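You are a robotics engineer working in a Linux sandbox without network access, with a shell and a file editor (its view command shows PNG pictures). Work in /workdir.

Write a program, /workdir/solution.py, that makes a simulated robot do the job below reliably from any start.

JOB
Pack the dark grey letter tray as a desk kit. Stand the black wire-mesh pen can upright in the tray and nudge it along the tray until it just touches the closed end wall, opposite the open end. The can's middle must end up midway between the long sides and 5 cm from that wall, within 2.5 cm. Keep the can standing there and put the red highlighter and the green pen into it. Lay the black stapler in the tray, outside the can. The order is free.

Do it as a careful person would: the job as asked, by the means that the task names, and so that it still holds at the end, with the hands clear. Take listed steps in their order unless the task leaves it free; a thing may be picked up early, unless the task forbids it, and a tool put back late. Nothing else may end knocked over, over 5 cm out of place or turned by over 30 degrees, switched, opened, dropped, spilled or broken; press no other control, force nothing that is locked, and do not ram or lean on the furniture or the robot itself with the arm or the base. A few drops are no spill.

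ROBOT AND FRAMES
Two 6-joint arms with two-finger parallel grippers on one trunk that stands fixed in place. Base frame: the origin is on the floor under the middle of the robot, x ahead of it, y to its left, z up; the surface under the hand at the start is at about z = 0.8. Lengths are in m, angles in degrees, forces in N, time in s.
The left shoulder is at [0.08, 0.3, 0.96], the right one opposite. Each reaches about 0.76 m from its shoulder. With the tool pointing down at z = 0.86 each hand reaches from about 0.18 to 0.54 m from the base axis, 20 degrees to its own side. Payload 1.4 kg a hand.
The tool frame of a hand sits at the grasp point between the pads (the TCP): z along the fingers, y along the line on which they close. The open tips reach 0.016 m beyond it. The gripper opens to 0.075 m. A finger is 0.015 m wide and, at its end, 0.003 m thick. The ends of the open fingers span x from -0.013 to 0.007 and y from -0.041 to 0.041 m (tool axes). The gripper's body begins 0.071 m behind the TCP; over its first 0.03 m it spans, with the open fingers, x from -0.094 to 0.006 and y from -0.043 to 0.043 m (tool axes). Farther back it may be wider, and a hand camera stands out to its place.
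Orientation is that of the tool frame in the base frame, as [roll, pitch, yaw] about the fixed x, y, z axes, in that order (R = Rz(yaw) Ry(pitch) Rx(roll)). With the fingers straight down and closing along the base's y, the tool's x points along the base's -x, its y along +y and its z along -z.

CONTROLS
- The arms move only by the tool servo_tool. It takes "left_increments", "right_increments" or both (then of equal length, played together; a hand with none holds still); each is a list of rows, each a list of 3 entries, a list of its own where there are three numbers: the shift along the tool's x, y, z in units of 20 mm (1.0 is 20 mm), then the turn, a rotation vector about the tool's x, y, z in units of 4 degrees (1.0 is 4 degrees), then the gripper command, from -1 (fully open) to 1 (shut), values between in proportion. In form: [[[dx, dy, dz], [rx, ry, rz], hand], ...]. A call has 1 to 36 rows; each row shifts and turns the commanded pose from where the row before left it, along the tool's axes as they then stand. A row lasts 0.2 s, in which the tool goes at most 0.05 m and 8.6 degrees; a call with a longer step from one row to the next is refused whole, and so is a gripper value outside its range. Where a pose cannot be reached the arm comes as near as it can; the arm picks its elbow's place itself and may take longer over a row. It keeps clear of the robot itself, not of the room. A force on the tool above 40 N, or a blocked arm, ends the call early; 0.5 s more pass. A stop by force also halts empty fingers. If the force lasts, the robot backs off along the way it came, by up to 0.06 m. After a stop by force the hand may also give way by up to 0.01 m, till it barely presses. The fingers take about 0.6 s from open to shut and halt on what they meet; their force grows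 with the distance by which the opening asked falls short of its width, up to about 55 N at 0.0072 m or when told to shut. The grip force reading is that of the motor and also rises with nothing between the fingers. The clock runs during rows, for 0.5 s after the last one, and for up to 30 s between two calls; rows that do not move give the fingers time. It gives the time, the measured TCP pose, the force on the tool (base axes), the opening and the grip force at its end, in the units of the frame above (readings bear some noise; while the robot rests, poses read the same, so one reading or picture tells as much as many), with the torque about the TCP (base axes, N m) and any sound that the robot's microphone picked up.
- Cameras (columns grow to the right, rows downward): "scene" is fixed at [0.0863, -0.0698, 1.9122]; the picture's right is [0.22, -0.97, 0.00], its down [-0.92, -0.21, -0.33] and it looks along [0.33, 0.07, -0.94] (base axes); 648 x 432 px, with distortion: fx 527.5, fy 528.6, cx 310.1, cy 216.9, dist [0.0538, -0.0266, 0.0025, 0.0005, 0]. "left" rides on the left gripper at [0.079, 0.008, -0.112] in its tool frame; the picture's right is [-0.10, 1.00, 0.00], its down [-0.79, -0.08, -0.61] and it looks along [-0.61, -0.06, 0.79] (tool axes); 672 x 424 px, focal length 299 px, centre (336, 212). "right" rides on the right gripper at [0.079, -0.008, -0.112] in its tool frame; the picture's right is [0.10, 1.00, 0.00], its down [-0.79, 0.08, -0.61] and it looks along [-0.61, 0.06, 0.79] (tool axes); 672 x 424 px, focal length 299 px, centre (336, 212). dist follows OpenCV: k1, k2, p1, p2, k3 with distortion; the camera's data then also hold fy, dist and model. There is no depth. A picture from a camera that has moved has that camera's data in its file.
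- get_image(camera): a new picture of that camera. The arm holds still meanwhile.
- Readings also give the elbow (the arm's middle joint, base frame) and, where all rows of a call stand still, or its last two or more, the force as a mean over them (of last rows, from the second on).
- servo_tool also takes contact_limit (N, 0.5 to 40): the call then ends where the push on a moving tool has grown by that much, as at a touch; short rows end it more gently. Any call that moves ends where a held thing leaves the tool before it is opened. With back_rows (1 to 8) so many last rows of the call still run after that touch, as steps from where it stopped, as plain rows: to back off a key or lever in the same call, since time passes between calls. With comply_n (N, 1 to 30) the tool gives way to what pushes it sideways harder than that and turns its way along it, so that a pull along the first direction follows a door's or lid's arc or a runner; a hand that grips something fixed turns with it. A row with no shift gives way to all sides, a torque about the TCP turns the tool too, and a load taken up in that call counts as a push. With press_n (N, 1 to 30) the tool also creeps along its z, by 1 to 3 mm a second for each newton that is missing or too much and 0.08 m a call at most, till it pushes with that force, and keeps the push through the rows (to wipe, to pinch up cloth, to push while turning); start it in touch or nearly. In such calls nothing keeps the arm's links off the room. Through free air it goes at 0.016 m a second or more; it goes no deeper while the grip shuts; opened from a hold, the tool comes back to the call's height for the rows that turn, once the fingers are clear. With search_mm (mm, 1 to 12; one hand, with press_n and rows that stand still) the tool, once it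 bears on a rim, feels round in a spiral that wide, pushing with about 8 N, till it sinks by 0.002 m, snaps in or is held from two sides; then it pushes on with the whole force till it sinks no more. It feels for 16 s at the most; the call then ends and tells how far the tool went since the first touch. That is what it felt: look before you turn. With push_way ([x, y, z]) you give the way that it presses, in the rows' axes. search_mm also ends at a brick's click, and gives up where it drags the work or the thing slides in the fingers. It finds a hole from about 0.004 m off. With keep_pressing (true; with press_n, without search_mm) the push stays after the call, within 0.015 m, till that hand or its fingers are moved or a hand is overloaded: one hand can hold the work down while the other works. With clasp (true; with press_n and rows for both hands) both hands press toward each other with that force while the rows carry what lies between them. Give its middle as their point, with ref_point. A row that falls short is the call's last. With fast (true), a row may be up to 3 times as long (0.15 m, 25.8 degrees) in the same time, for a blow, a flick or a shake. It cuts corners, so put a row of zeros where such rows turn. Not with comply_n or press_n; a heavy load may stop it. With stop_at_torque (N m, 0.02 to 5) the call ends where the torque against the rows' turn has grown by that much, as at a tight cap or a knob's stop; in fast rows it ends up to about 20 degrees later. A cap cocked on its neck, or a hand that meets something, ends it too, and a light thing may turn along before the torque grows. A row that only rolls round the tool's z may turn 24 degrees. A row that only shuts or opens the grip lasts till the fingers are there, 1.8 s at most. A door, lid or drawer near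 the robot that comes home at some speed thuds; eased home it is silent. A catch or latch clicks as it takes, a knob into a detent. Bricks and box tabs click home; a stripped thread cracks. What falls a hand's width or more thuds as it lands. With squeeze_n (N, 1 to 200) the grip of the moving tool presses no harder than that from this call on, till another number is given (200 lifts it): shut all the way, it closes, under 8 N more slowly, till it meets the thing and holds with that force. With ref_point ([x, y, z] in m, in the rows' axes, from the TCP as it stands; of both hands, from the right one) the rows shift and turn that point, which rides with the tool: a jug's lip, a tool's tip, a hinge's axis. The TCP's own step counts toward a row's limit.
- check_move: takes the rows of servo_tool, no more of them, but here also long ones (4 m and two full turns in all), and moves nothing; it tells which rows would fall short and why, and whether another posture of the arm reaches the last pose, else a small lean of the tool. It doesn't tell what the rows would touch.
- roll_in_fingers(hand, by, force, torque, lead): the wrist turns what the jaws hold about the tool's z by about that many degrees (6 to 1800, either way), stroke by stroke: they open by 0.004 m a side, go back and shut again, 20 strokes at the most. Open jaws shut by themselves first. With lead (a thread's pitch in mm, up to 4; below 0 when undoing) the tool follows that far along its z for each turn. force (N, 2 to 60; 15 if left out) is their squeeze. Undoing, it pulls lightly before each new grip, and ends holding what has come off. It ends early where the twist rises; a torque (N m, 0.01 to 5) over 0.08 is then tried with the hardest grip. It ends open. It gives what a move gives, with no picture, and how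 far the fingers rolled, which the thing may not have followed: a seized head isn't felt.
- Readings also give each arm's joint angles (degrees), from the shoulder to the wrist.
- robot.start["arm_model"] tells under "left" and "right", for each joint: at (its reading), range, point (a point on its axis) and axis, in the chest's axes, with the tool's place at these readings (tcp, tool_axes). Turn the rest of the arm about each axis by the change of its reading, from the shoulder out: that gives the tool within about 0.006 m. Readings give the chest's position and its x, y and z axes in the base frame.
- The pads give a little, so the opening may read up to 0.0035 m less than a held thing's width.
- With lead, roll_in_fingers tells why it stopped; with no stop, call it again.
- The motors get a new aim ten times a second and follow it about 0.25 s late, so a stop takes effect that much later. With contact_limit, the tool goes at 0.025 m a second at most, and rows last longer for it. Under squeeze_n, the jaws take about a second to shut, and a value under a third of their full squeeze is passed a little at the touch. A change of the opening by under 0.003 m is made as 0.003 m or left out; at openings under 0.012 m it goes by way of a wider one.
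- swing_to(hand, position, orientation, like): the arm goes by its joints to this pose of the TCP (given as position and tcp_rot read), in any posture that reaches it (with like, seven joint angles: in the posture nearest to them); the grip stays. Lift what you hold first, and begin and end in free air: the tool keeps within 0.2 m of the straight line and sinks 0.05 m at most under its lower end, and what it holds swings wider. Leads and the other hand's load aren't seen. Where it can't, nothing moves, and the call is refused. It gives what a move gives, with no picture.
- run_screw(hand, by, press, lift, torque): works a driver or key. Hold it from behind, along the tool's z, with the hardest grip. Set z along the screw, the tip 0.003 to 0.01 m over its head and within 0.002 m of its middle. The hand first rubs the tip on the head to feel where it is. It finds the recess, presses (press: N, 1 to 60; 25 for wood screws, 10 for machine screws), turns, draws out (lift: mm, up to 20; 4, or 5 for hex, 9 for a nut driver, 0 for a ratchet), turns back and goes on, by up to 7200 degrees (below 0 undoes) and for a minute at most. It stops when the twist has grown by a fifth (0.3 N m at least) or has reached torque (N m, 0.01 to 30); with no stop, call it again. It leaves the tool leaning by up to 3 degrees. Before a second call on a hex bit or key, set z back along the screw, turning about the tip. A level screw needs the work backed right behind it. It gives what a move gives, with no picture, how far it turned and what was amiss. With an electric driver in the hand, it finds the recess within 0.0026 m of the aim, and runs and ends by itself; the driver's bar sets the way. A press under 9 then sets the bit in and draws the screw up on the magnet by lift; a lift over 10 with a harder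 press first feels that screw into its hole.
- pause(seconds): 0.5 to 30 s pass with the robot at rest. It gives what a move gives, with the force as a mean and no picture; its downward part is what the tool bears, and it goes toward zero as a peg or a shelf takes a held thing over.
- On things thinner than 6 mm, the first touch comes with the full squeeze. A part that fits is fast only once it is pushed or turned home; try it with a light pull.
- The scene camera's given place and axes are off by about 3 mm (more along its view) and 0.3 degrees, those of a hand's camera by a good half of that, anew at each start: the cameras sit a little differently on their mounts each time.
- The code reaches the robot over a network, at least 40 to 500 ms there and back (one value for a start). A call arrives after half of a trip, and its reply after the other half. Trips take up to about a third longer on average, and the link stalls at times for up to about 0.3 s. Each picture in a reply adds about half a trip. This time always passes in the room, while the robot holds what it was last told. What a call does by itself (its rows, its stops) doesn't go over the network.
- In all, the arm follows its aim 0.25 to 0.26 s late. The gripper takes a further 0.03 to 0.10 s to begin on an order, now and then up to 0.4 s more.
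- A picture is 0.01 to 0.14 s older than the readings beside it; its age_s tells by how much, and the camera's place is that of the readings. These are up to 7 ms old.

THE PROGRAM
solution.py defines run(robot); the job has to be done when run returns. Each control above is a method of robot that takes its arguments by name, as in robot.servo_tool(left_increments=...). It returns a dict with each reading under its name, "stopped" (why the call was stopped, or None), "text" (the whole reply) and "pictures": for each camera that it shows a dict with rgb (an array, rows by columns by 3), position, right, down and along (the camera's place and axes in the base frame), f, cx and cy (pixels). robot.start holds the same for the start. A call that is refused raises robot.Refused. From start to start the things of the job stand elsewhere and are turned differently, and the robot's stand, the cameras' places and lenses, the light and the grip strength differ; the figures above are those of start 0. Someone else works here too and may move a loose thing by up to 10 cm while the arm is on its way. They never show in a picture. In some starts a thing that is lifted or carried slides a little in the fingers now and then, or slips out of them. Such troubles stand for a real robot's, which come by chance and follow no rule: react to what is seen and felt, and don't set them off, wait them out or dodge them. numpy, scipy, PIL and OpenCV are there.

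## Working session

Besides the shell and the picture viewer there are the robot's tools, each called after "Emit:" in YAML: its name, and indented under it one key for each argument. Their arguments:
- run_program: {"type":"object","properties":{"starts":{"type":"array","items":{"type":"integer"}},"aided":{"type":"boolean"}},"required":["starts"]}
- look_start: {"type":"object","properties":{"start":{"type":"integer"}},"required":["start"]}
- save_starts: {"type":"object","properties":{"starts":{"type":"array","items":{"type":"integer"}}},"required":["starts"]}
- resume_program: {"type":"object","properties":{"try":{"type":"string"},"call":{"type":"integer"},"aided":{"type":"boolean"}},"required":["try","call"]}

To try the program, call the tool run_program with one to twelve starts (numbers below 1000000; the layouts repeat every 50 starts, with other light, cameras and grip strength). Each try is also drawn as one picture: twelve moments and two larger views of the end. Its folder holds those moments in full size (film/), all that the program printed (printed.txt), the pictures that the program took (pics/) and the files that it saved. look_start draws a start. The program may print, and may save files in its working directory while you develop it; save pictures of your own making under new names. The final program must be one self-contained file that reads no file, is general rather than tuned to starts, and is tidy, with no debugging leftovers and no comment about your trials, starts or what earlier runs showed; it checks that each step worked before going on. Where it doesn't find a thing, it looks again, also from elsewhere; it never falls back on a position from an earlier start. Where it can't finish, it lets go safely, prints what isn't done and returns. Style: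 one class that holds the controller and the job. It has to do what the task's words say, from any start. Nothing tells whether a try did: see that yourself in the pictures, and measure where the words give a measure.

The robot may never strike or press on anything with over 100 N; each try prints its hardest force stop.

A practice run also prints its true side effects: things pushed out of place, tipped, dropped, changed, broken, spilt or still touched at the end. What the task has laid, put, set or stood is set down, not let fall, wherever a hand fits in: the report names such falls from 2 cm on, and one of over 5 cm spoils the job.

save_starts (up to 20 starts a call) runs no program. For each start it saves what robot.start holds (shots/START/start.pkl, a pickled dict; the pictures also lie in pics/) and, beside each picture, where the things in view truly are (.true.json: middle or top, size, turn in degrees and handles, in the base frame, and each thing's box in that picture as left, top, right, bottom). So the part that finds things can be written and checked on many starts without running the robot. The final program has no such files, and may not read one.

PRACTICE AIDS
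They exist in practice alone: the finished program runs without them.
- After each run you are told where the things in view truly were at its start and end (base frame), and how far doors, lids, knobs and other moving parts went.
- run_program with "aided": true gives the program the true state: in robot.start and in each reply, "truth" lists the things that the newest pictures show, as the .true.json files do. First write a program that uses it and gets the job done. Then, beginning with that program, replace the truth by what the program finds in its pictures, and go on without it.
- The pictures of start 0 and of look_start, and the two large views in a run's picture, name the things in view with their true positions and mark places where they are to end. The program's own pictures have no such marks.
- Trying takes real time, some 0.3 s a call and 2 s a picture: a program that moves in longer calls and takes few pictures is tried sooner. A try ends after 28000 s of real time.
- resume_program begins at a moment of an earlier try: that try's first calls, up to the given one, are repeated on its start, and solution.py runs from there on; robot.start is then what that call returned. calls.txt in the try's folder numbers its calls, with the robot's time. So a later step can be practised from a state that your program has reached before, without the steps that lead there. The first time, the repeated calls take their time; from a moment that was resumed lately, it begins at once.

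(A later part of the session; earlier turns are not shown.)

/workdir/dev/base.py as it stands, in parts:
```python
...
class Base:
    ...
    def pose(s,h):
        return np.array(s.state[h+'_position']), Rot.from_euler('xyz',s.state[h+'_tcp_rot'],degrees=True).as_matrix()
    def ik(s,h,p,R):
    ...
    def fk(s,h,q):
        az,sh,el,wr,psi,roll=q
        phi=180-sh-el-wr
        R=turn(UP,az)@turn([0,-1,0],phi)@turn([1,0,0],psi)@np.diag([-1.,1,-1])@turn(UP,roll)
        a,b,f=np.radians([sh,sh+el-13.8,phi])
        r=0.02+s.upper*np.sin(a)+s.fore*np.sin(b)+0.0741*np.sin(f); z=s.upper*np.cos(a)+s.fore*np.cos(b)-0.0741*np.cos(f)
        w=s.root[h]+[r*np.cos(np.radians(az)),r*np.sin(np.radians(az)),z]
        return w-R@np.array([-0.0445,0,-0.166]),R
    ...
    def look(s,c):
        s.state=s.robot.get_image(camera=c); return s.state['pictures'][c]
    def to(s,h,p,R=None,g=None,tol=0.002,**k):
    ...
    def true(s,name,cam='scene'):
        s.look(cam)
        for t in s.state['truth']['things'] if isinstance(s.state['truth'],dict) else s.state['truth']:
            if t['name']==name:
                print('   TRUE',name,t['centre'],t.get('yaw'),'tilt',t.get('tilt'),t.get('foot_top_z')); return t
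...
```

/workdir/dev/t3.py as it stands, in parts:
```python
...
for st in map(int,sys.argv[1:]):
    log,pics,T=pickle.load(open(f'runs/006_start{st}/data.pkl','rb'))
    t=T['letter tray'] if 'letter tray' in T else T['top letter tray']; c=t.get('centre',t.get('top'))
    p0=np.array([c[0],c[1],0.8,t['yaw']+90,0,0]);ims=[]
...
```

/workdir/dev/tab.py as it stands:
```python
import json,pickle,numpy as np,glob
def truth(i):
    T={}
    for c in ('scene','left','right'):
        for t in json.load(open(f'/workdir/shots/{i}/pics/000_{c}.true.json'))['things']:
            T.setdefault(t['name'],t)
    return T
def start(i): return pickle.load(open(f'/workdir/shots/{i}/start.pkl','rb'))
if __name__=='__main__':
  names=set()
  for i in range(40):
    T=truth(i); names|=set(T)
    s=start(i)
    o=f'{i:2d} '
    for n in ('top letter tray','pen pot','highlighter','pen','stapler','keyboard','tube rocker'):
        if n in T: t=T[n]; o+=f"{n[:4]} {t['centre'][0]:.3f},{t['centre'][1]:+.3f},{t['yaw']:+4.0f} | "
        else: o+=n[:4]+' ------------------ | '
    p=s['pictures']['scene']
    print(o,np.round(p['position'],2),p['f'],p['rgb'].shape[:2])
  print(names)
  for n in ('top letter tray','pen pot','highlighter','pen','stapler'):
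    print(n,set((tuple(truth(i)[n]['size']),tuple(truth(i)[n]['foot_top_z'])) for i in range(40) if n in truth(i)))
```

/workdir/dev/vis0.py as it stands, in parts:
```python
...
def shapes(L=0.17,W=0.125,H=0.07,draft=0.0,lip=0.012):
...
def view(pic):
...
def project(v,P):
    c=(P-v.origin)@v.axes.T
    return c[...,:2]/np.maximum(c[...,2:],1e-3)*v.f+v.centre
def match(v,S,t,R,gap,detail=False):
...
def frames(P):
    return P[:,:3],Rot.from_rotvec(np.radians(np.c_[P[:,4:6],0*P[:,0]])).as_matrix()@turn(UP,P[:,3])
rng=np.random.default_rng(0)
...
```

View /workdir/v/h21.png

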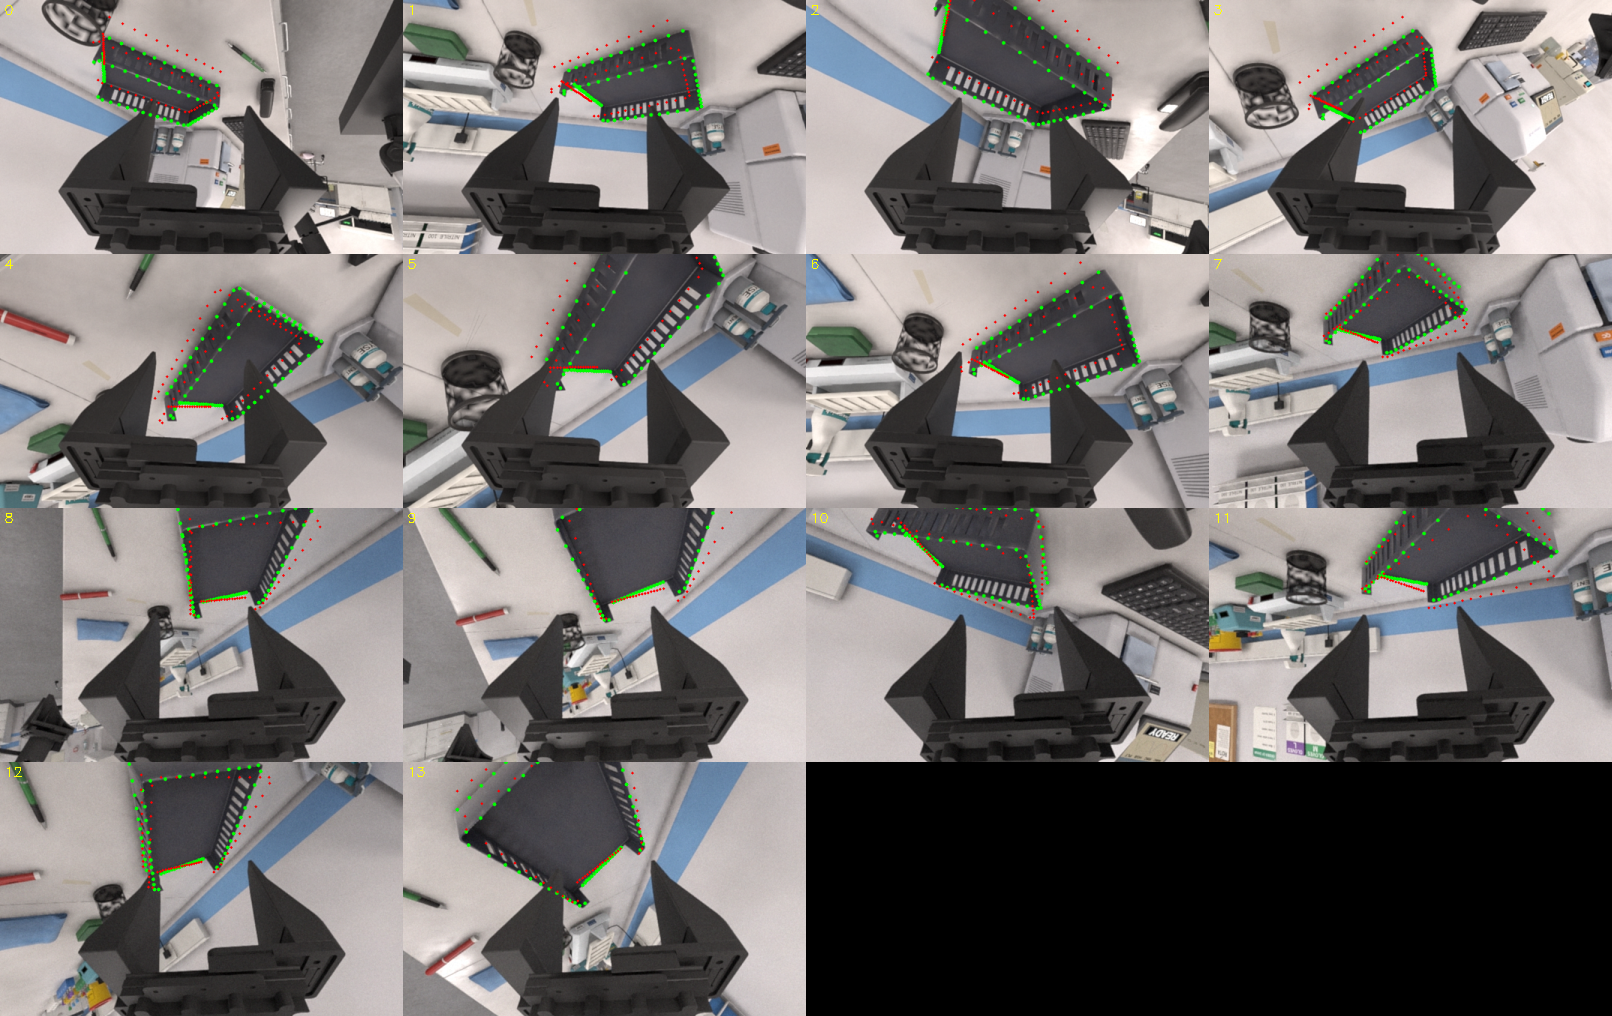

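```bash
cd /workdir; python3 -c "
import json
print(json.dumps(json.load(open('shots/3/pics/000_left.true.json')))[:900])
import sys;sys.path.insert(0,'dev');from tab import *
print(start(3)['arm_model'])
"
```

```text
{"time_s": 0.0, "things": [{"name": "pen pot", "centre": [0.69, -0.003, 0.849], "size": [0.08, 0.08, 0.098], "yaw": -89.0, "tilt": 0, "foot_top_z": [0.8, 0.898], "box": [62, 348, 164, 424]}, {"name": "letter tray", "top": [0.67, 0.249, 0.804], "size": [0.235, 0.325], "yaw": -86.0}, {"name": "highlighter", "centre": [0.435, -0.102, 0.808], "size": [0.122, 0.017, 0.017], "yaw": 46.0, "tilt": 0, "foot_top_z": [0.8, 0.817]}, {"name": "pen", "centre": [0.364, 0.038, 0.805], "size": [0.142, 0.012, 0.01], "yaw": 84.0, "tilt": 0, "foot_top_z": [0.8, 0.81], "box": [0, 119, 34, 133]}, {"name": "stapler", "centre": [0.398, 0.347, 0.816], "size": [0.15, 0.038, 0.032], "yaw": -4.0, "tilt": 0, "foot_top_z": [0.8, 0.832], "box": [370, 0, 402, 209]}, {"name": "stapler arm", "centre": [0.399, 0.347, 0.841], "handles": [[0.358, 0.35, 0.856]], "moves": "turns", "axis": [-0.06, -1.0, 0.0], "pivot": [0.457, 
{'left': {'at': [0.17, 26.67, 0.0, 93.24, 60.02, 90.45, -0.28], 'range': [[-148.0, 173.0], [-88.0, 118.0], [0.0, 0.0], [2.0, 175.0], [-88.0, 88.0], [2.0, 178.0], [-118.0, 118.0]], 'point': [[0.06, 0.3, -0.0409], [0.08, 0.2999, 0.0], [0.08, 0.2999, 0.0], [0.1985, 0.2996, 0.2359], [0.4408, 0.2988, 0.1658], [0.4804, 0.2987, 0.0918], [0.4409, 0.2991, 0.0565]], 'axis': [[0.0, 0.0, -1.0], [0.003, 1.0, 0.0], [0.0, 0.0, 0.0], [0.003, 1.0, 0.0], [0.003, 1.0, 0.0], [1.0, -0.003, 0.0013], [-0.0014, -0.0078, 1.0]], 'slides': [False, False, False, False, False, False, False], 'tcp': [0.3971, 0.3005, -0.0746], 'tool_axes': [[-1.0, 0.0079, -0.0013], [0.0079, 0.9999, 0.0078], [0.0014, 0.0078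, -1.0]]}, 'right': {'at': [-0.1, 26.77, 0.0, 93.28, 59.94, 89.65, -0.29], 'range': [[-148.0, 173.0], [-88.0, 118.0], [0.0, 0.0], [2.0, 175.0], [-88.0, 88.0], [2.0, 178.0], [-118.0, 118.0]], 'point': [[0.06, -0.3, -0.0409], [0.08, -0.3, 0.0], [0.08, -0.3, 0.0], [0.1989, -0.3002, 0.2357], [0.441, -0.3007, 0.165], [0.4805, -0.3008, 0.091], [0.441, -0.3005, 0.0557]], 'axis': [[0.0, 0.0, 1.0], [0.0018, 1.0, 0.0], [0.0, 0.0, 0.0], [0.0018, 1.0, 0.0], [0.0018, 1.0, 0.0], [-1.0, 0.0018, -0.0003], [0.0003, 0.0061, -1.0]], 'slides': [False, False, False, False, False, False, False], 'tcp': [0.3971, -0.2998, -0.0753], 'tool_axes': [[-1.0, -0.0033, -0.0003], [-0.0033, 1.0, 0.006], [0.0003, 0.0061, -1.0]]}}
```

```bash
cd /workdir; cat > dev/t4.py <<'E'
import sys,pickle;sys.path.insert(0,'dev')
from vis0 import *;from mont import mont;from tab import start
import base
from types import SimpleNamespace as NS
from scipy.optimize import least_squares
def edges(v,S,t,R,reach):
    A=v.axes@R;c=S.points@A.T+(t-v.origin)@v.axes.T
    x=c[...,:2]/c[...,2:];T=S.along@A.T
    n=np.stack([-(T[:,1]-x[:,0,1]*T[:,2]),T[:,0]-x[:,0,0]*T[:,2]],-1);n/=np.linalg.norm(n,axis=1)[:,None]
    k=(x*n[:,None]).sum(-1).argmax(1);i=np.arange(len(k))
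    uv=x[i,k]*v.f+v.centre
    d=np.arange(-reach-2,reach+2.01,0.5)
    U=(uv[:,None]+d[:,None]*n[:,None]).astype(np.float32)
    m=v.maps[0].copy();m[v.hidden>0]=np.nan
    pr=cv2.remap(m,U[...,0],U[...,1],cv2.INTER_LINEAR,borderValue=np.nan)
    g=pr[:,6:-2]-pr[:,2:-6];dd=d[4:-4]
    ok=np.isfinite(g).all(1);g=np.nan_to_num(g)
    j=g.argmax(1);w=np.maximum(g-0.6*g.max(1)[:,None],0)*(np.abs(dd-dd[j][:,None])<2.1)
    off=(w*dd).sum(1)/(w.sum(1)+1e-9);ok&=g.max(1)>0.15
    return S.points[i,k][ok],n[ok],((uv+off[:,None]*n)*n).sum(1)[ok],i[ok],k[ok]
if __name__=='__main__':
  S=shapes(0.1674,0.123,0.072,0.005,0.024)['tray'];out=[]
  for st in (1,17,21):
    log,pics,T=pickle.load(open(f'runs/006_start{st}/data.pkl','rb'))
    B=base.Base(NS(start=start(st)))
    t=T['letter tray'] if 'letter tray' in T else T['top letter tray']; c=t.get('centre',t.get('top'))
    p0=np.array([c[0],c[1],0.8,t['yaw']+90,0,0]);ims=[]
    for d in pics:
        v=view(d['pic']);h=d['cam'];s=d['state']
        s0=start(st);Rs=Rot.from_euler('xyz',s0[h+'_tcp_rot'],degrees=True).as_matrix();v0=view(s0['pictures'][h])
        Rt=v.axes.T@v0.axes@Rs;tcp=v.origin-Rt@Rs.T@(v0.origin-s0[h+'_position'])
        t0,R0=frames(p0[None])
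        def fr(E):
            D=Rot.from_rotvec(np.radians(E[:,3:])).as_matrix().transpose(0,2,1)
            return tcp+(D@(t0[0]-tcp-E[:,:3])[...,None])[...,0],D@R0[0]
        e=np.zeros(6);C=np.diag(np.array([.004]*3+[3]*3)**2)
        for gap in (16,8,4,2):
            for i in range(8):
                P=rng.multivariate_normal(e,C,300,method='eigh');P[0]=e
                sc=match(v,S,*fr(P),gap)[0]-0.002*((P[:,:3]/0.004)**2).sum(1)
                E=P[np.argsort(-sc)[:50]];D=E-e;C=0.4*C+0.6*D.T@D/len(D);e=E.mean(0)
        v.hidden[185:]=np.where(cv2.dilate((v0.maps[0][185:]<0.3).astype(np.uint8),np.ones((9,9)))>0,1,0)
        t,R=fr(e[None]);X,n,b,ii,kk=edges(v,S,t[0],R[0],4)
        q=B.ik(h,tcp,Rt);J=np.zeros((6,6));pa,Ra=B.fk(h,q)
        for j in range(6):
            pb,Rb=B.fk(h,q+np.eye(6)[j]*0.01);J[:3,j]=(pb-pa)*100;J[3:,j]=np.degrees(Rot.from_matrix(Rb@Ra.T).as_rotvec())*100
        out.append(NS(st=st,h=h,tcp=tcp,Rt=Rt,q=q,J=J,e=e,X=X,n=n,b=b,ii=ii,kk=kk,p0=p0,v=NS(origin=v.origin,axes=v.axes,f=v.f,centre=v.centre)))
  pickle.dump(out,open('v/edges.pkl','wb'))
E
python3 dev/t4.py
cat > dev/t5.py <<'E'
import sys,pickle;sys.path.insert(0,'dev')
from vis0 import *
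from scipy.optimize import least_squares
np.set_printoptions(suppress=True,linewidth=200)
O=pickle.load(open('v/edges.pkl','rb'))
def res(o,e,pts,dp):
    t0,R0=frames((o.p0+dp)[None]);D=Rot.from_rotvec(np.radians(e[3:])).as_matrix().T
    X=o.tcp+(pts[o.ii,o.kk]@R0[0].T+t0[0]-o.tcp-e[:3])@D.T
    return (project(o.v,X)*o.n).sum(1)-o.b
d0=np.array([0.1674,0.123,0.072,0.005,0.024])
P0=shapes(*d0)['tray'].points.astype(float);dP=np.array([(shapes(*(d0+0.01*np.eye(5)[i]))['tray'].points-P0)/0.01 for i in range(5)])
keys=sorted({(o.st,o.h) for o in O})
def run(name,npar,model,prior):
    def f(x,full=False):
        pts=P0+np.tensordot(x[:5]*1e-3,dP,1);r=[]
        for o in O:
            k=keys.index((o.st,o.h));a=x[14+k*npar:14+(k+1)*npar];j=(1,17,21).index(o.st);dp=x[5+3*j:8+3*j]
            r.append(res(o,model(o,a),pts,np.array([dp[0]*1e-3,dp[1]*1e-3,0,dp[2],0,0])))
        if full: return r
        return np.r_[np.concatenate(r),x[5:14]/0.3,x[14:]/np.tile(prior,6)]
    x=np.zeros(14+6*npar)
    x=least_squares(f,x,loss='soft_l1',f_scale=2,max_nfev=15).x
    x=least_squares(f,x,loss='cauchy',f_scale=1,max_nfev=15).x
    r=f(x,True)
    print(name,'dims',(d0*1e3+x[:5]).round(1),'median',np.median(np.abs(np.concatenate(r))).round(2),np.array([np.median(np.abs(a)) for a in r]).round(1))
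    for k,key in enumerate(keys): print(key,x[14+k*npar:14+(k+1)*npar].round(1))
run('joint',6,lambda o,a:o.J@a,[5]*6)
run('joint+base',9,lambda o,a:o.J@a[:6]+np.r_[a[6:9]*1e-3,0,0,0],[5]*6+[20]*3)
run('joint+tool',12,lambda o,a:o.J@a[:6]+np.r_[o.Rt@a[6:9]*1e-3,o.Rt@a[9:12]],[5]*6+[20]*3+[3]*3)
E
python3 dev/t5.py
```

```text
joint dims [172.1 126.4  68.    4.5  11.2] median 0.48 [0.7 0.3 0.3 0.5 0.6 0.4 0.3 0.9 0.5 0.5 0.9 0.4 0.4 2.3 0.3 0.3 0.4 0.6 0.5 0.5 0.7 0.4 0.6 1.  0.3 0.5 0.4 0.4 0.3 0.5 0.3 0.4 1.5 0.6 0.3 0.5 1.  2.6 0.4 0.5 0.6 0.4]
(1, 'left') [ 2.7 -2.1  2.9  0.8 -1.2 -1.6]
(1, 'right') [ 1.2  0.2 -0.5 -1.   0.5  0.7]
(17, 'left') [ 1.3 -0.3 -1.5  0.  -2.1  0.2]
(17, 'right') [-0.3  1.  -1.6  0.3 -1.2  2.2]
(21, 'left') [-2.  -1.1  1.4 -1.4  3.   6.7]
(21, 'right') [-0.2  1.  -1.3  4.4 -2.5  0.6]
joint+base dims [173.  126.9  71.2   7.   15. ] median 0.43 [0.6 0.3 0.4 0.5 0.4 0.4 0.4 1.2 0.4 0.5 0.5 0.2 0.4 2.2 0.4 0.3 0.4 0.4 0.3 0.4 0.7 0.3 0.5 0.9 0.2 0.4 0.4 0.5 0.3 0.2 0.3 0.6 1.2 0.6 0.3 0.8 0.4 2.4 0.4 0.3 0.5 0.1]
(1, 'left') [ 0.9 -1.7  4.3 -0.5 -1.  -1.5  1.2  0.1 15.2]
(1, 'right') [  0.1   0.3  -1.4  -0.5   0.3   1.1 -13.8  -5.9  -0.8]
(17, 'left') [  1.1  -0.2  -1.4  -0.2  -2.1   0.1 -13.7   3.    4.8]
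(17, 'right') [ -0.2   0.8  -0.6  -0.7  -1.1   2.4 -12.7  -2.1   5.9]
(21, 'left') [-5.3 -0.2  2.6 -3.1  2.8  6.5  4.6 51.2 18.5]
(21, 'right') [ -3.5   0.8   0.8   2.6  -2.2   0.5 -28.5  43.8  12.1]
joint+tool dims [170.3 125.3  72.    6.3  16.1] median 0.31 [0.3 0.3 0.3 0.3 0.4 0.3 0.2 0.5 0.2 0.4 0.4 0.1 0.1 0.4 0.6 0.2 0.3 0.3 0.4 0.3 0.6 0.1 0.3 0.3 0.3 0.3 0.3 0.6 0.4 0.2 0.2 0.7 1.8 0.8 0.2 0.4 0.2 0.6 0.1 0.5 0.2 0.3]
(1, 'left') [ 1.5  0.3  0.3  2.3 -0.8 -0.9 -3.1  3.7 -8.5 -0.  -0.6 -0.4]
(1, 'right') [ 0.7  0.3 -0.7 -0.7  0.8  1.   4.   1.9 -3.3  0.2 -0.6  0.3]
(17, 'left') [ 0.8 -0.6 -1.   0.1 -1.9 -0.3 -0.8  1.8  1.2 -0.1 -0.4 -0.1]
(17, 'right') [-0.   0.8 -1.4  0.4 -1.1  1.8  0.9 -0.6 -0.5 -0.1 -0.4  0.6]
(21, 'left') [ -1.3   1.5  -2.4   1.3   2.8   5.7   4.3   4.8 -12.    0.2  -0.8   0.9]
(21, 'right') [ 0.5  0.3 -0.2  3.6 -2.4  0.7 -2.1  2.7  2.7  0.2 -0.2  0.2]
```

```bash
cd /workdir; cat > dev/t6.py <<'E'
import sys;sys.path.insert(0,'dev')
from vis0 import *;from tab import *
np.set_printoptions(suppress=True,linewidth=200)
for h in('left','right'):
  R=[]
  for i in range(40):
    s=start(i);p=s['pictures'][h];v=view(p)
    Rs=Rot.from_euler('xyz',s[h+'_tcp_rot'],degrees=True).as_matrix()
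    m=(v.maps[0]<0.4).astype(np.uint8);n,l=cv2.connectedComponents(m);m=l==l[400,336]
    tips=[]
    for a,b in((200,330),(350,480)):
        ys,xs=np.nonzero(m[:,a:b]);y=ys.min();tips.append([xs[ys<=y+1].mean()+a,y])
    tips=np.array(tips)
    nom=project(v,np.array(s[h+'_position'])+np.array([[0.004,-0.039,0.016],[0.004,0.039,0.016]])@Rs.T)
    if tips[:,1].min()>140: R.append(np.r_[i,(tips-nom).ravel(),np.diff(tips[:,0])/np.diff(nom[:,0]),p['f'],Rs.T@(v.origin-s[h+'_position'])*1e3])
  R=np.array(R);print(h,len(R));print(R.mean(0).round(3));print(R.std(0).round(3));print(R[np.isin(R[:,0],(1,17,21))].round(3))
  print((v.axes@Rs).round(4))
E
python3 dev/t6.py
```

```text
left 16
[  19.438   -2.209   -2.911    4.272   -3.972    1.041  299.4     79.092    7.761 -111.672]
[ 9.24   2.79   2.998 14.15   3.159  0.095  0.     0.718  0.688  0.181]
[[  17.      -4.046   -8.176    0.81    -7.688    1.031  299.4     78.973    8.596 -111.757]]
[[-0.0964  0.9953  0.0023]
 [-0.788  -0.0749 -0.6112]
 [-0.6082 -0.0607  0.7915]]
right 40
[  19.5     -2.173   -1.146    2.123   -0.858    1.027  299.4     79.114   -7.797 -113.304]
[11.543  3.326  2.565  3.181  2.585  0.013  0.     0.761  0.639  0.232]
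[[   1.      -3.066   -1.708    1.482   -1.001    1.029  299.4     79.998   -7.895 -113.134]
 [  17.      -4.346   -1.115    1.944   -1.592    1.04   299.4     78.983   -8.323 -112.961]
 [  21.      -0.075   -1.149    2.158   -0.328    1.014  299.4     78.381   -6.76  -113.244]]
[[ 0.0986  0.9951  0.0017]
 [-0.7874  0.0791 -0.6113]
 [-0.6084  0.059   0.7914]]
```

```bash
cd /workdir; cat > dev/t7.py <<'E'
import sys;sys.path.insert(0,'dev')
from tab import *
np.set_printoptions(suppress=True,linewidth=200)
seen={}
for i in range(40):
    for n,t in truth(i).items(): seen.setdefault(n,[]).append((i,t))
for n,l in seen.items(): print(n,len(l),l[0][0],{k:v for k,v in l[0][1].items() if k in('centre','top','size','yaw','foot_top_z')})
for i in range(40):
    T=truth(i);t=T.get('letter tray') or T['top letter tray'];c=np.array(t.get('centre',t.get('top')))[:2];a=np.radians(t['yaw']+90)
    C=c+np.array([[x,y] for x in(-.17,.17) for y in(-.125,.125)])@np.array([[np.cos(a),np.sin(a)],[-np.sin(a),np.cos(a)]])
    g=lambda n:np.array(T[n].get('centre',T[n].get('top')))[:2] if n in T else None
    print(i,'tray y max',C[C[:,1].argmax()].round(2),'x max',C[:,0].max().round(2),'key',g('blood counter count key'),'drawer',g('blood counter tube drawer'),'rock',g('tube rocker cradle'),'can',g('pen pot'),'sponge',g('sponge'),'minx',min(g(n)[0] for n in('pen','highlighter','stapler')))
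E
python3 dev/t7.py
```

```text
pen pot 40 0 {'centre': [0.582, -0.201, 0.849], 'size': [0.08, 0.08, 0.098], 'yaw': -36.0, 'foot_top_z': [0.8, 0.898]}
letter tray 39 0 {'top': [0.591, 0.176, 0.804], 'size': [0.235, 0.325], 'yaw': -12.0}
highlighter 40 0 {'centre': [0.441, -0.14, 0.808], 'size': [0.122, 0.017, 0.017], 'yaw': 132.0, 'foot_top_z': [0.8, 0.817]}
pen 40 0 {'centre': [0.335, 0.024, 0.805], 'size': [0.142, 0.012, 0.01], 'yaw': -98.0, 'foot_top_z': [0.8, 0.81]}
stapler 40 0 {'centre': [0.351, 0.199, 0.816], 'size': [0.15, 0.038, 0.032], 'yaw': -66.0, 'foot_top_z': [0.8, 0.832]}
folded cleaning cloth 40 0 {'centre': [0.398, -0.378, 0.803]}
stapler arm 40 0 {'centre': [0.352, 0.198, 0.841]}
sponge 39 0 {'centre': [0.57, -0.4, 0.816]}
top letter tray 37 0 {'centre': [0.591, 0.176, 0.835], 'size': [0.25, 0.34, 0.07], 'yaw': -12.0, 'foot_top_z': [0.8, 0.87]}
keyboard 30 0 {'centre': [0.455, 0.614, 0.813], 'size': [0.44, 0.135, 0.026], 'yaw': -88.0, 'foot_top_z': [0.8, 0.826]}
blood counter control key 29 0 {'centre': [0.588, 0.535, 1.025]}
blood counter clean key 28 0 {'centre': [0.588, 0.535, 1.06]}
tube rocker power switch 20 0 {'centre': [0.631, -0.555, 0.821]}
tube rocker 24 0 {'centre': [0.72, -0.45, 0.852], 'size': [0.27, 0.17, 0.105], 'yaw': -90.0, 'foot_top_z': [0.8, 0.905]}
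tube rocker cradle 20 0 {'centre': [0.73, -0.45, 0.894]}
blood counter tube drawer 39 0 {'centre': [0.608, 0.61, 0.902]}
tip cabinet top drawer 8 2 {'centre': [0.603, -0.578, 0.613]}
blood counter count key 12 7 {'centre': [0.638, 0.6, 1.06]}
counter's lyse bottle 14 8 {'centre': [0.785, 0.385, 0.884], 'size': [0.052, 0.052, 0.12], 'yaw': -90.0, 'foot_top_z': [0.824, 0.944]}
blood counter lyse feed arm 8 8 {'centre': [0.801, 0.385, 0.958]}
counter's diluent bottle 1 11 {'centre': [0.837, 0.335, 0.884], 'size': [0.052, 0.052, 0.12], 'yaw': -90.0, 'foot_top_z': [0.824, 0.944]}
deep cabinet top drawer 4 17 {'centre': [0.481, 0.365, 0.502]}
0 tray y max [0.5  0.37] x max 0.75 key None drawer [0.608 0.61 ] rock [ 0.73 -0.45] can [ 0.582 -0.201] sponge [ 0.57 -0.4 ] minx 0.335
1 tray y max [0.84 0.18] x max 0.85 key None drawer [0.708 0.56 ] rock None can [ 0.693 -0.175] sponge None minx 0.424
2 tray y max [0.65 0.39] x max 0.95 key None drawer [0.708 0.61 ] rock None can [ 0.679 -0.093] sponge [ 0.67 -0.4 ] minx 0.425
3 tray y max [0.83 0.39] x max 0.85 key None drawer [0.658 0.66 ] rock [ 0.78 -0.4 ] can [ 0.69  -0.003] sponge [ 0.62 -0.35] minx 0.364
4 tray y max [0.7 0.3] x max 0.97 key None drawer [0.708 0.56 ] rock None can [ 0.66  -0.238] sponge [ 0.67 -0.45] minx 0.416
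5 tray y max [0.73 0.31] x max 0.9 key None drawer [0.658 0.61 ] rock [ 0.78 -0.45] can [ 0.702 -0.19 ] sponge [ 0.62 -0.4 ] minx 0.396
6 tray y max [0.7  0.26] x max 0.97 key None drawer [0.708 0.56 ] rock None can [ 0.789 -0.258] sponge [ 0.67 -0.45] minx 0.443
7 tray y max [0.76 0.38] x max 0.82 key [0.638 0.6  ] drawer [0.658 0.61 ] rock [ 0.78 -0.45] can [ 0.584 -0.156] sponge [ 0.62 -0.4 ] minx 0.362
8 tray y max [0.72 0.29] x max 0.8 key None drawer [0.608 0.56 ] rock [ 0.73 -0.5 ] can [ 0.585 -0.255] sponge [ 0.57 -0.45] minx 0.325
9 tray y max [0.74 0.32] x max 0.98 key None drawer [0.658 0.61 ] rock [ 0.78 -0.45] can [ 0.656 -0.186] sponge [ 0.62 -0.4 ] minx 0.384
10 tray y max [0.7  0.23] x max 0.71 key [0.538 0.5  ] drawer [0.558 0.51 ] rock None can [ 0.573 -0.273] sponge [ 0.52 -0.5 ] minx 0.275
11 tray y max [0.49 0.27] x max 0.83 key None drawer [0.558 0.51 ] rock [ 0.68 -0.55] can [ 0.649 -0.173] sponge [ 0.52 -0.5 ] minx 0.314
12 tray y max [0.54 0.17] x max 0.86 key None drawer [0.558 0.51 ] rock [ 0.68 -0.55] can [ 0.471 -0.299] sponge [ 0.52 -0.5 ] minx 0.3
13 tray y max [0.56 0.28] x max 0.9 key [0.588 0.55 ] drawer [0.608 0.56 ] rock [ 0.73 -0.5 ] can [ 0.569 -0.103] sponge [ 0.57 -0.45] minx 0.33
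14 tray y max [0.51 0.42] x max 0.76 key None drawer None rock [ 0.78 -0.4 ] can [ 0.502 -0.129] sponge [ 0.62 -0.35] minx 0.358
15 tray y max [0.76 0.26] x max 0.87 key [0.688 0.55 ] drawer [0.708 0.56 ] rock None can [ 0.759 -0.226] sponge [ 0.67 -0.45] minx 0.421
16 tray y max [0.49 0.25] x max 0.78 key [0.538 0.5  ] drawer [0.558 0.51 ] rock None can [ 0.519 -0.231] sponge [ 0.52 -0.5 ] minx 0.259
17 tray y max [0.47 0.23] x max 0.81 key [0.588 0.45 ] drawer [0.608 0.46 ] rock None can [ 0.679 -0.128] sponge [ 0.57 -0.55] minx 0.326
18 tray y max [0.8  0.24] x max 0.82 key None drawer [0.708 0.56 ] rock None can [ 0.727 -0.173] sponge [ 0.67 -0.45] minx 0.396
19 tray y max [0.41 0.25] x max 0.66 key [0.538 0.4  ] drawer [0.558 0.41 ] rock None can [ 0.656 -0.209] sponge [ 0.52 -0.6 ] minx 0.294
20 tray y max [0.68 0.43] x max 0.68 key [0.588 0.55 ] drawer [0.608 0.56 ] rock [ 0.73 -0.5 ] can [ 0.571 -0.049] sponge [ 0.57 -0.45] minx 0.364
21 tray y max [0.7  0.29] x max 0.9 key None drawer [0.658 0.61 ] rock [ 0.78 -0.45] can [ 0.606 -0.206] sponge [ 0.62 -0.4 ] minx 0.375
22 tray y max [0.8  0.35] x max 0.82 key None drawer [0.658 0.66 ] rock [ 0.78 -0.4 ] can [ 0.705 -0.07 ] sponge [ 0.62 -0.35] minx 0.376
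23 tray y max [0.66 0.34] x max 0.81 key None drawer [0.558 0.61 ] rock [ 0.68 -0.45] can [ 0.492 -0.201] sponge [ 0.52 -0.4 ] minx 0.252
24 tray y max [0.42 0.23] x max 0.75 key None drawer [0.558 0.51 ] rock None can [ 0.579 -0.167] sponge [ 0.52 -0.5 ] minx 0.277
25 tray y max [0.77 0.48] x max 0.81 key None drawer [0.708 0.61 ] rock None can [0.643 0.021] sponge [ 0.67 -0.4 ] minx 0.412
26 tray y max [0.6  0.16] x max 0.86 key [0.538 0.4  ] drawer [0.558 0.41 ] rock None can [ 0.457 -0.396] sponge [ 0.52 -0.6 ] minx 0.285
27 tray y max [0.5  0.53] x max 0.76 key None drawer [0.658 0.66 ] rock [ 0.78 -0.4 ] can [0.69  0.108] sponge [ 0.62 -0.35] minx 0.352
28 tray y max [0.37 0.13] x max 0.7 key [0.538 0.5  ] drawer [0.558 0.51 ] rock None can [ 0.552 -0.238] sponge [ 0.52 -0.5 ] minx 0.255
29 tray y max [0.78 0.26] x max 0.86 key None drawer [0.558 0.61 ] rock [ 0.68 -0.45] can [ 0.538 -0.161] sponge [ 0.52 -0.4 ] minx 0.266
30 tray y max [0.79 0.24] x max 0.84 key [0.688 0.55 ] drawer [0.708 0.56 ] rock None can [ 0.689 -0.177] sponge [ 0.67 -0.45] minx 0.399
31 tray y max [0.53 0.24] x max 0.78 key [0.588 0.45 ] drawer [0.608 0.46 ] rock None can [ 0.658 -0.215] sponge [ 0.57 -0.55] minx 0.332
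32 tray y max [0.89 0.33] x max 0.94 key None drawer [0.658 0.66 ] rock [ 0.78 -0.4 ] can [ 0.642 -0.11 ] sponge [ 0.62 -0.35] minx 0.386
33 tray y max [0.5  0.49] x max 0.76 key None drawer [0.658 0.66 ] rock [ 0.78 -0.4 ] can [0.689 0.066] sponge [ 0.62 -0.35] minx 0.375
34 tray y max [0.75 0.24] x max 0.76 key None drawer [0.558 0.51 ] rock None can [ 0.62  -0.128] sponge [ 0.52 -0.5 ] minx 0.266
35 tray y max [0.72 0.37] x max 0.79 key None drawer [0.658 0.51 ] rock None can [ 0.57  -0.164] sponge [ 0.62 -0.5 ] minx 0.389
36 tray y max [0.8  0.43] x max 0.86 key None drawer [0.608 0.66 ] rock [ 0.73 -0.4 ] can [ 0.684 -0.145] sponge [ 0.57 -0.35] minx 0.33
37 tray y max [0.45 0.53] x max 0.7 key None drawer [0.608 0.66 ] rock None can [0.528 0.094] sponge [ 0.57 -0.35] minx 0.364
38 tray y max [0.71 0.36] x max 0.79 key None drawer [0.658 0.61 ] rock [ 0.78 -0.45] can [ 0.516 -0.185] sponge [ 0.62 -0.4 ] minx 0.371
39 tray y max [0.54 0.51] x max 0.79 key None drawer [0.658 0.66 ] rock None can [0.544 0.035] sponge [ 0.62 -0.35] minx 0.368
```

```bash
cd /workdir; cat > dev/t8.py <<'E'
import pickle,numpy as np
np.set_printoptions(suppress=True,linewidth=200,precision=2)
for st in(1,17,21):
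    log,pics,T=pickle.load(open(f'runs/006_start{st}/data.pkl','rb'))
    for h in('left','right'):
        L=[l for l in log if l[0]==h][:11]
        d=np.array([l[2]-l[1] for l in L]);e=np.array([l[3]-l[2] for l in L])
        if st==1 and h=='right':
            for a,b in zip(d,e): print(a,b)
        o=[]
        for j in range(6):
            m=np.abs(d[:,j])>2;A=np.c_[-np.sign(d[m,j]),np.ones(m.sum())];x=np.linalg.lstsq(A,e[m,j],rcond=None)[0];o.append([*x,np.std(A@x-e[m,j])])
        o=np.array(o);print(st,h,'dead',o[:,0],'bias',o[:,1],'res',o[:,2])
E
python3 dev/t8.py; grep -h -m3 "" runs/006_start1/printed.txt | head; sed -n '/PRESS/,/STEPS/p' runs/006_start1/printed.txt | cut -c1-260
```

```text
1 left dead [0.31 0.53 0.45 0.44 0.55 0.39] bias [-0.05  0.13 -0.23  0.56 -0.23 -0.03] res [0.12 0.21 0.26 0.24 0.2  0.2 ]
[  0.38 -10.95  -6.84  17.79   0.     0.38] [-0.33  0.9   0.25 -0.35 -0.   -0.33]
[ 17.24 -25.52  11.74 -20.11  20.33 -39.36] [-0.22  0.8  -0.49  0.47 -0.4   0.33]
[ 31.09  27.62 -31.54  10.17 -42.67  81.31] [-0.14 -0.18  0.07  0.02  0.46 -0.2 ]
[-28.9   14.37  -3.88 -23.21  38.65 -80.45] [ 0.1   0.02 -0.74  1.18 -0.42  0.28]
[ 20.97  -0.12  -3.85  18.86 -18.18 108.05] [-0.26 -0.04  0.17 -0.63  0.4  -0.61]
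[-17.02  -5.99  15.04 -24.69  12.54 -16.95] [ 0.3   0.65 -0.08  0.19 -0.39  0.45]
[  -4.04   -4.02   -2.21   21.27    6.38 -139.52] [ 0.52  0.79 -0.1  -0.1  -0.49  0.6 ]
[ 18.09  15.79 -31.03  18.61 -28.26 130.27] [-0.2  -0.56  0.03  0.02  0.42 -0.46]
[-10.94  -7.89  29.26  -8.75  11.47 -43.87] [ 0.25  0.97 -0.78  0.41 -0.16  0.34]
[ 9.67 -1.28 15.89 -9.61 -0.07  0.41] [-0.26  0.26 -0.47  0.41 -0.09 -0.1 ]
[ 0.29 -0.07  0.19 -0.13 -0.03  0.29] [-0.23  0.29 -0.07  0.19 -0.09 -0.08]
1 right dead [0.25 0.53 0.2  0.37 0.4  0.41] bias [ 0.04  0.29 -0.25  0.16  0.03 -0.01] res [0.11 0.17 0.3  0.3  0.09 0.14]
17 left dead [0.35 0.43 0.36 0.22 0.41 0.32] bias [ 0.29  0.29  0.04 -0.03 -0.4   0.18] res [0.12 0.13 0.16 0.16 0.16 0.13]
17 right dead [0.17 0.54 0.42 0.35 0.28 0.33] bias [ 0.08  0.07  0.06  0.04 -0.05  0.  ] res [0.13 0.22 0.33 0.21 0.19 0.12]
21 left dead [0.28 0.49 0.4  0.28 0.48 0.45] bias [-0.04 -0.14  0.63 -0.2  -0.25  0.23] res [0.12 0.21 0.34 0.13 0.14 0.15]
21 right dead [0.24 0.64 0.37 0.16 0.37 0.38] bias [ 0.12 -0.08  0.17 -0.15 -0.18  0.18] res [0.08 0.2  0.29 0.23 0.18 0.14]
left at [0.3607 0.2995 0.9748] err [ 0.7 -0.5 -5.2] [ 0.   0.8 -0. ] F [-1.4, 0.5, -2.7] open 0.075 0.2 1.7 None
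right at [ 0.3607 -0.302   0.9744] err [ 0.7 -2.  -5.6] [ 0.   0.8 -0. ] F [-1.0, -2.0, -2.0] open 0.075 0.0 3.7 None
q [ 20. -20. 110.  60.   0.  -0.]
PRESS
right at [ 0.3654 -0.0754  0.816 ] err [  4.1   4.2 -23.6] [ 0.3 -0.6 -0.3] F [-0.9, -0.4, 4.8] open 0.038 0.0 77.5 None

STILL
right at [ 0.3654 -0.0754  0.816 ] err [  4.1   4.2 -23.6] [ 0.3 -0.6 -0.3] F [-0.5, -0.1, 4.4] open 0.038 0.1 78.9 None
UP20
right at [ 0.3594 -0.0803  0.8192] err [ -1.9  -0.7 -40.4] [-0.8  1.  -0.3] F [-1.6, -0.7, -3.0] open 0.038 0.1 80.0 None
UP20
right at [ 0.3618 -0.079   0.8399] err [  0.5   0.6 -39.7] [-0.6  0.6 -0.3] F [0.0, -0.3, -2.5] open 0.038 0.0 81.1 None
right at [ 0.3618 -0.0778  0.8409] err [1.8 2.2 0.9] [ 0.2 -0.2  0.1] F [3.2, 1.6, -0.9] open 0.038 0.1 82.2 None
right at [ 0.3599 -0.0802  0.8418] err [1.7 2.  2.7] [ 0.1 -0.2  0. ] F [5.4, 3.0, -1.3] open 0.038 0.1 83.3 None
LIMIT
right at [ 0.3594 -0.0798  0.8177] err [ 1.2  2.4 28.6] [ 0.4 -0.5  0. ] F [0.1, -1.3, 1.2] open 0.038 0.1 86.8 stopped in row 13 (right hand): the force on the tool changed by as much as was asked; the commanded pose now lies on the row's line, as far along a
time: 86.8
left_position: [0.3001, 0.3878, 1.0387]
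left_tcp_rot: [179.7, 29.5, -160.4]
left_contact_force: [0.3, 0.2, -0.2]
left_torque: [-0.02, -0.02, 0.01]
left_opening: 0.075
left_finger_force: 0.0
left_joint angles: [-19.9, -19.8, 0.0, 109.5, 60.7, 90.1, -0.3]
left_elbow: [-0.005, 0.2758, 1.2081]
right_position: [0.3594, -0.0798, 0.8177]
right_tcp_rot: [-179.9, 4.8, -144.0]
right_contact_force
STILL
right at [ 0.3607 -0.0803  0.816 ] err [ 1.3 -0.5 -1.7] [ 0.2 -0.2 -0.1] F [1.3, 2.5, -0.5] open 0.038 0.1 88.1 None
UP20
right at [ 0.3567 -0.0835  0.8261] err [ -2.7  -3.7 -11.6] [-0.5  0.7 -0.1] F [-0.1, 0.6, -4.0] open 0.038 0.0 89.2 None
STEPS
```

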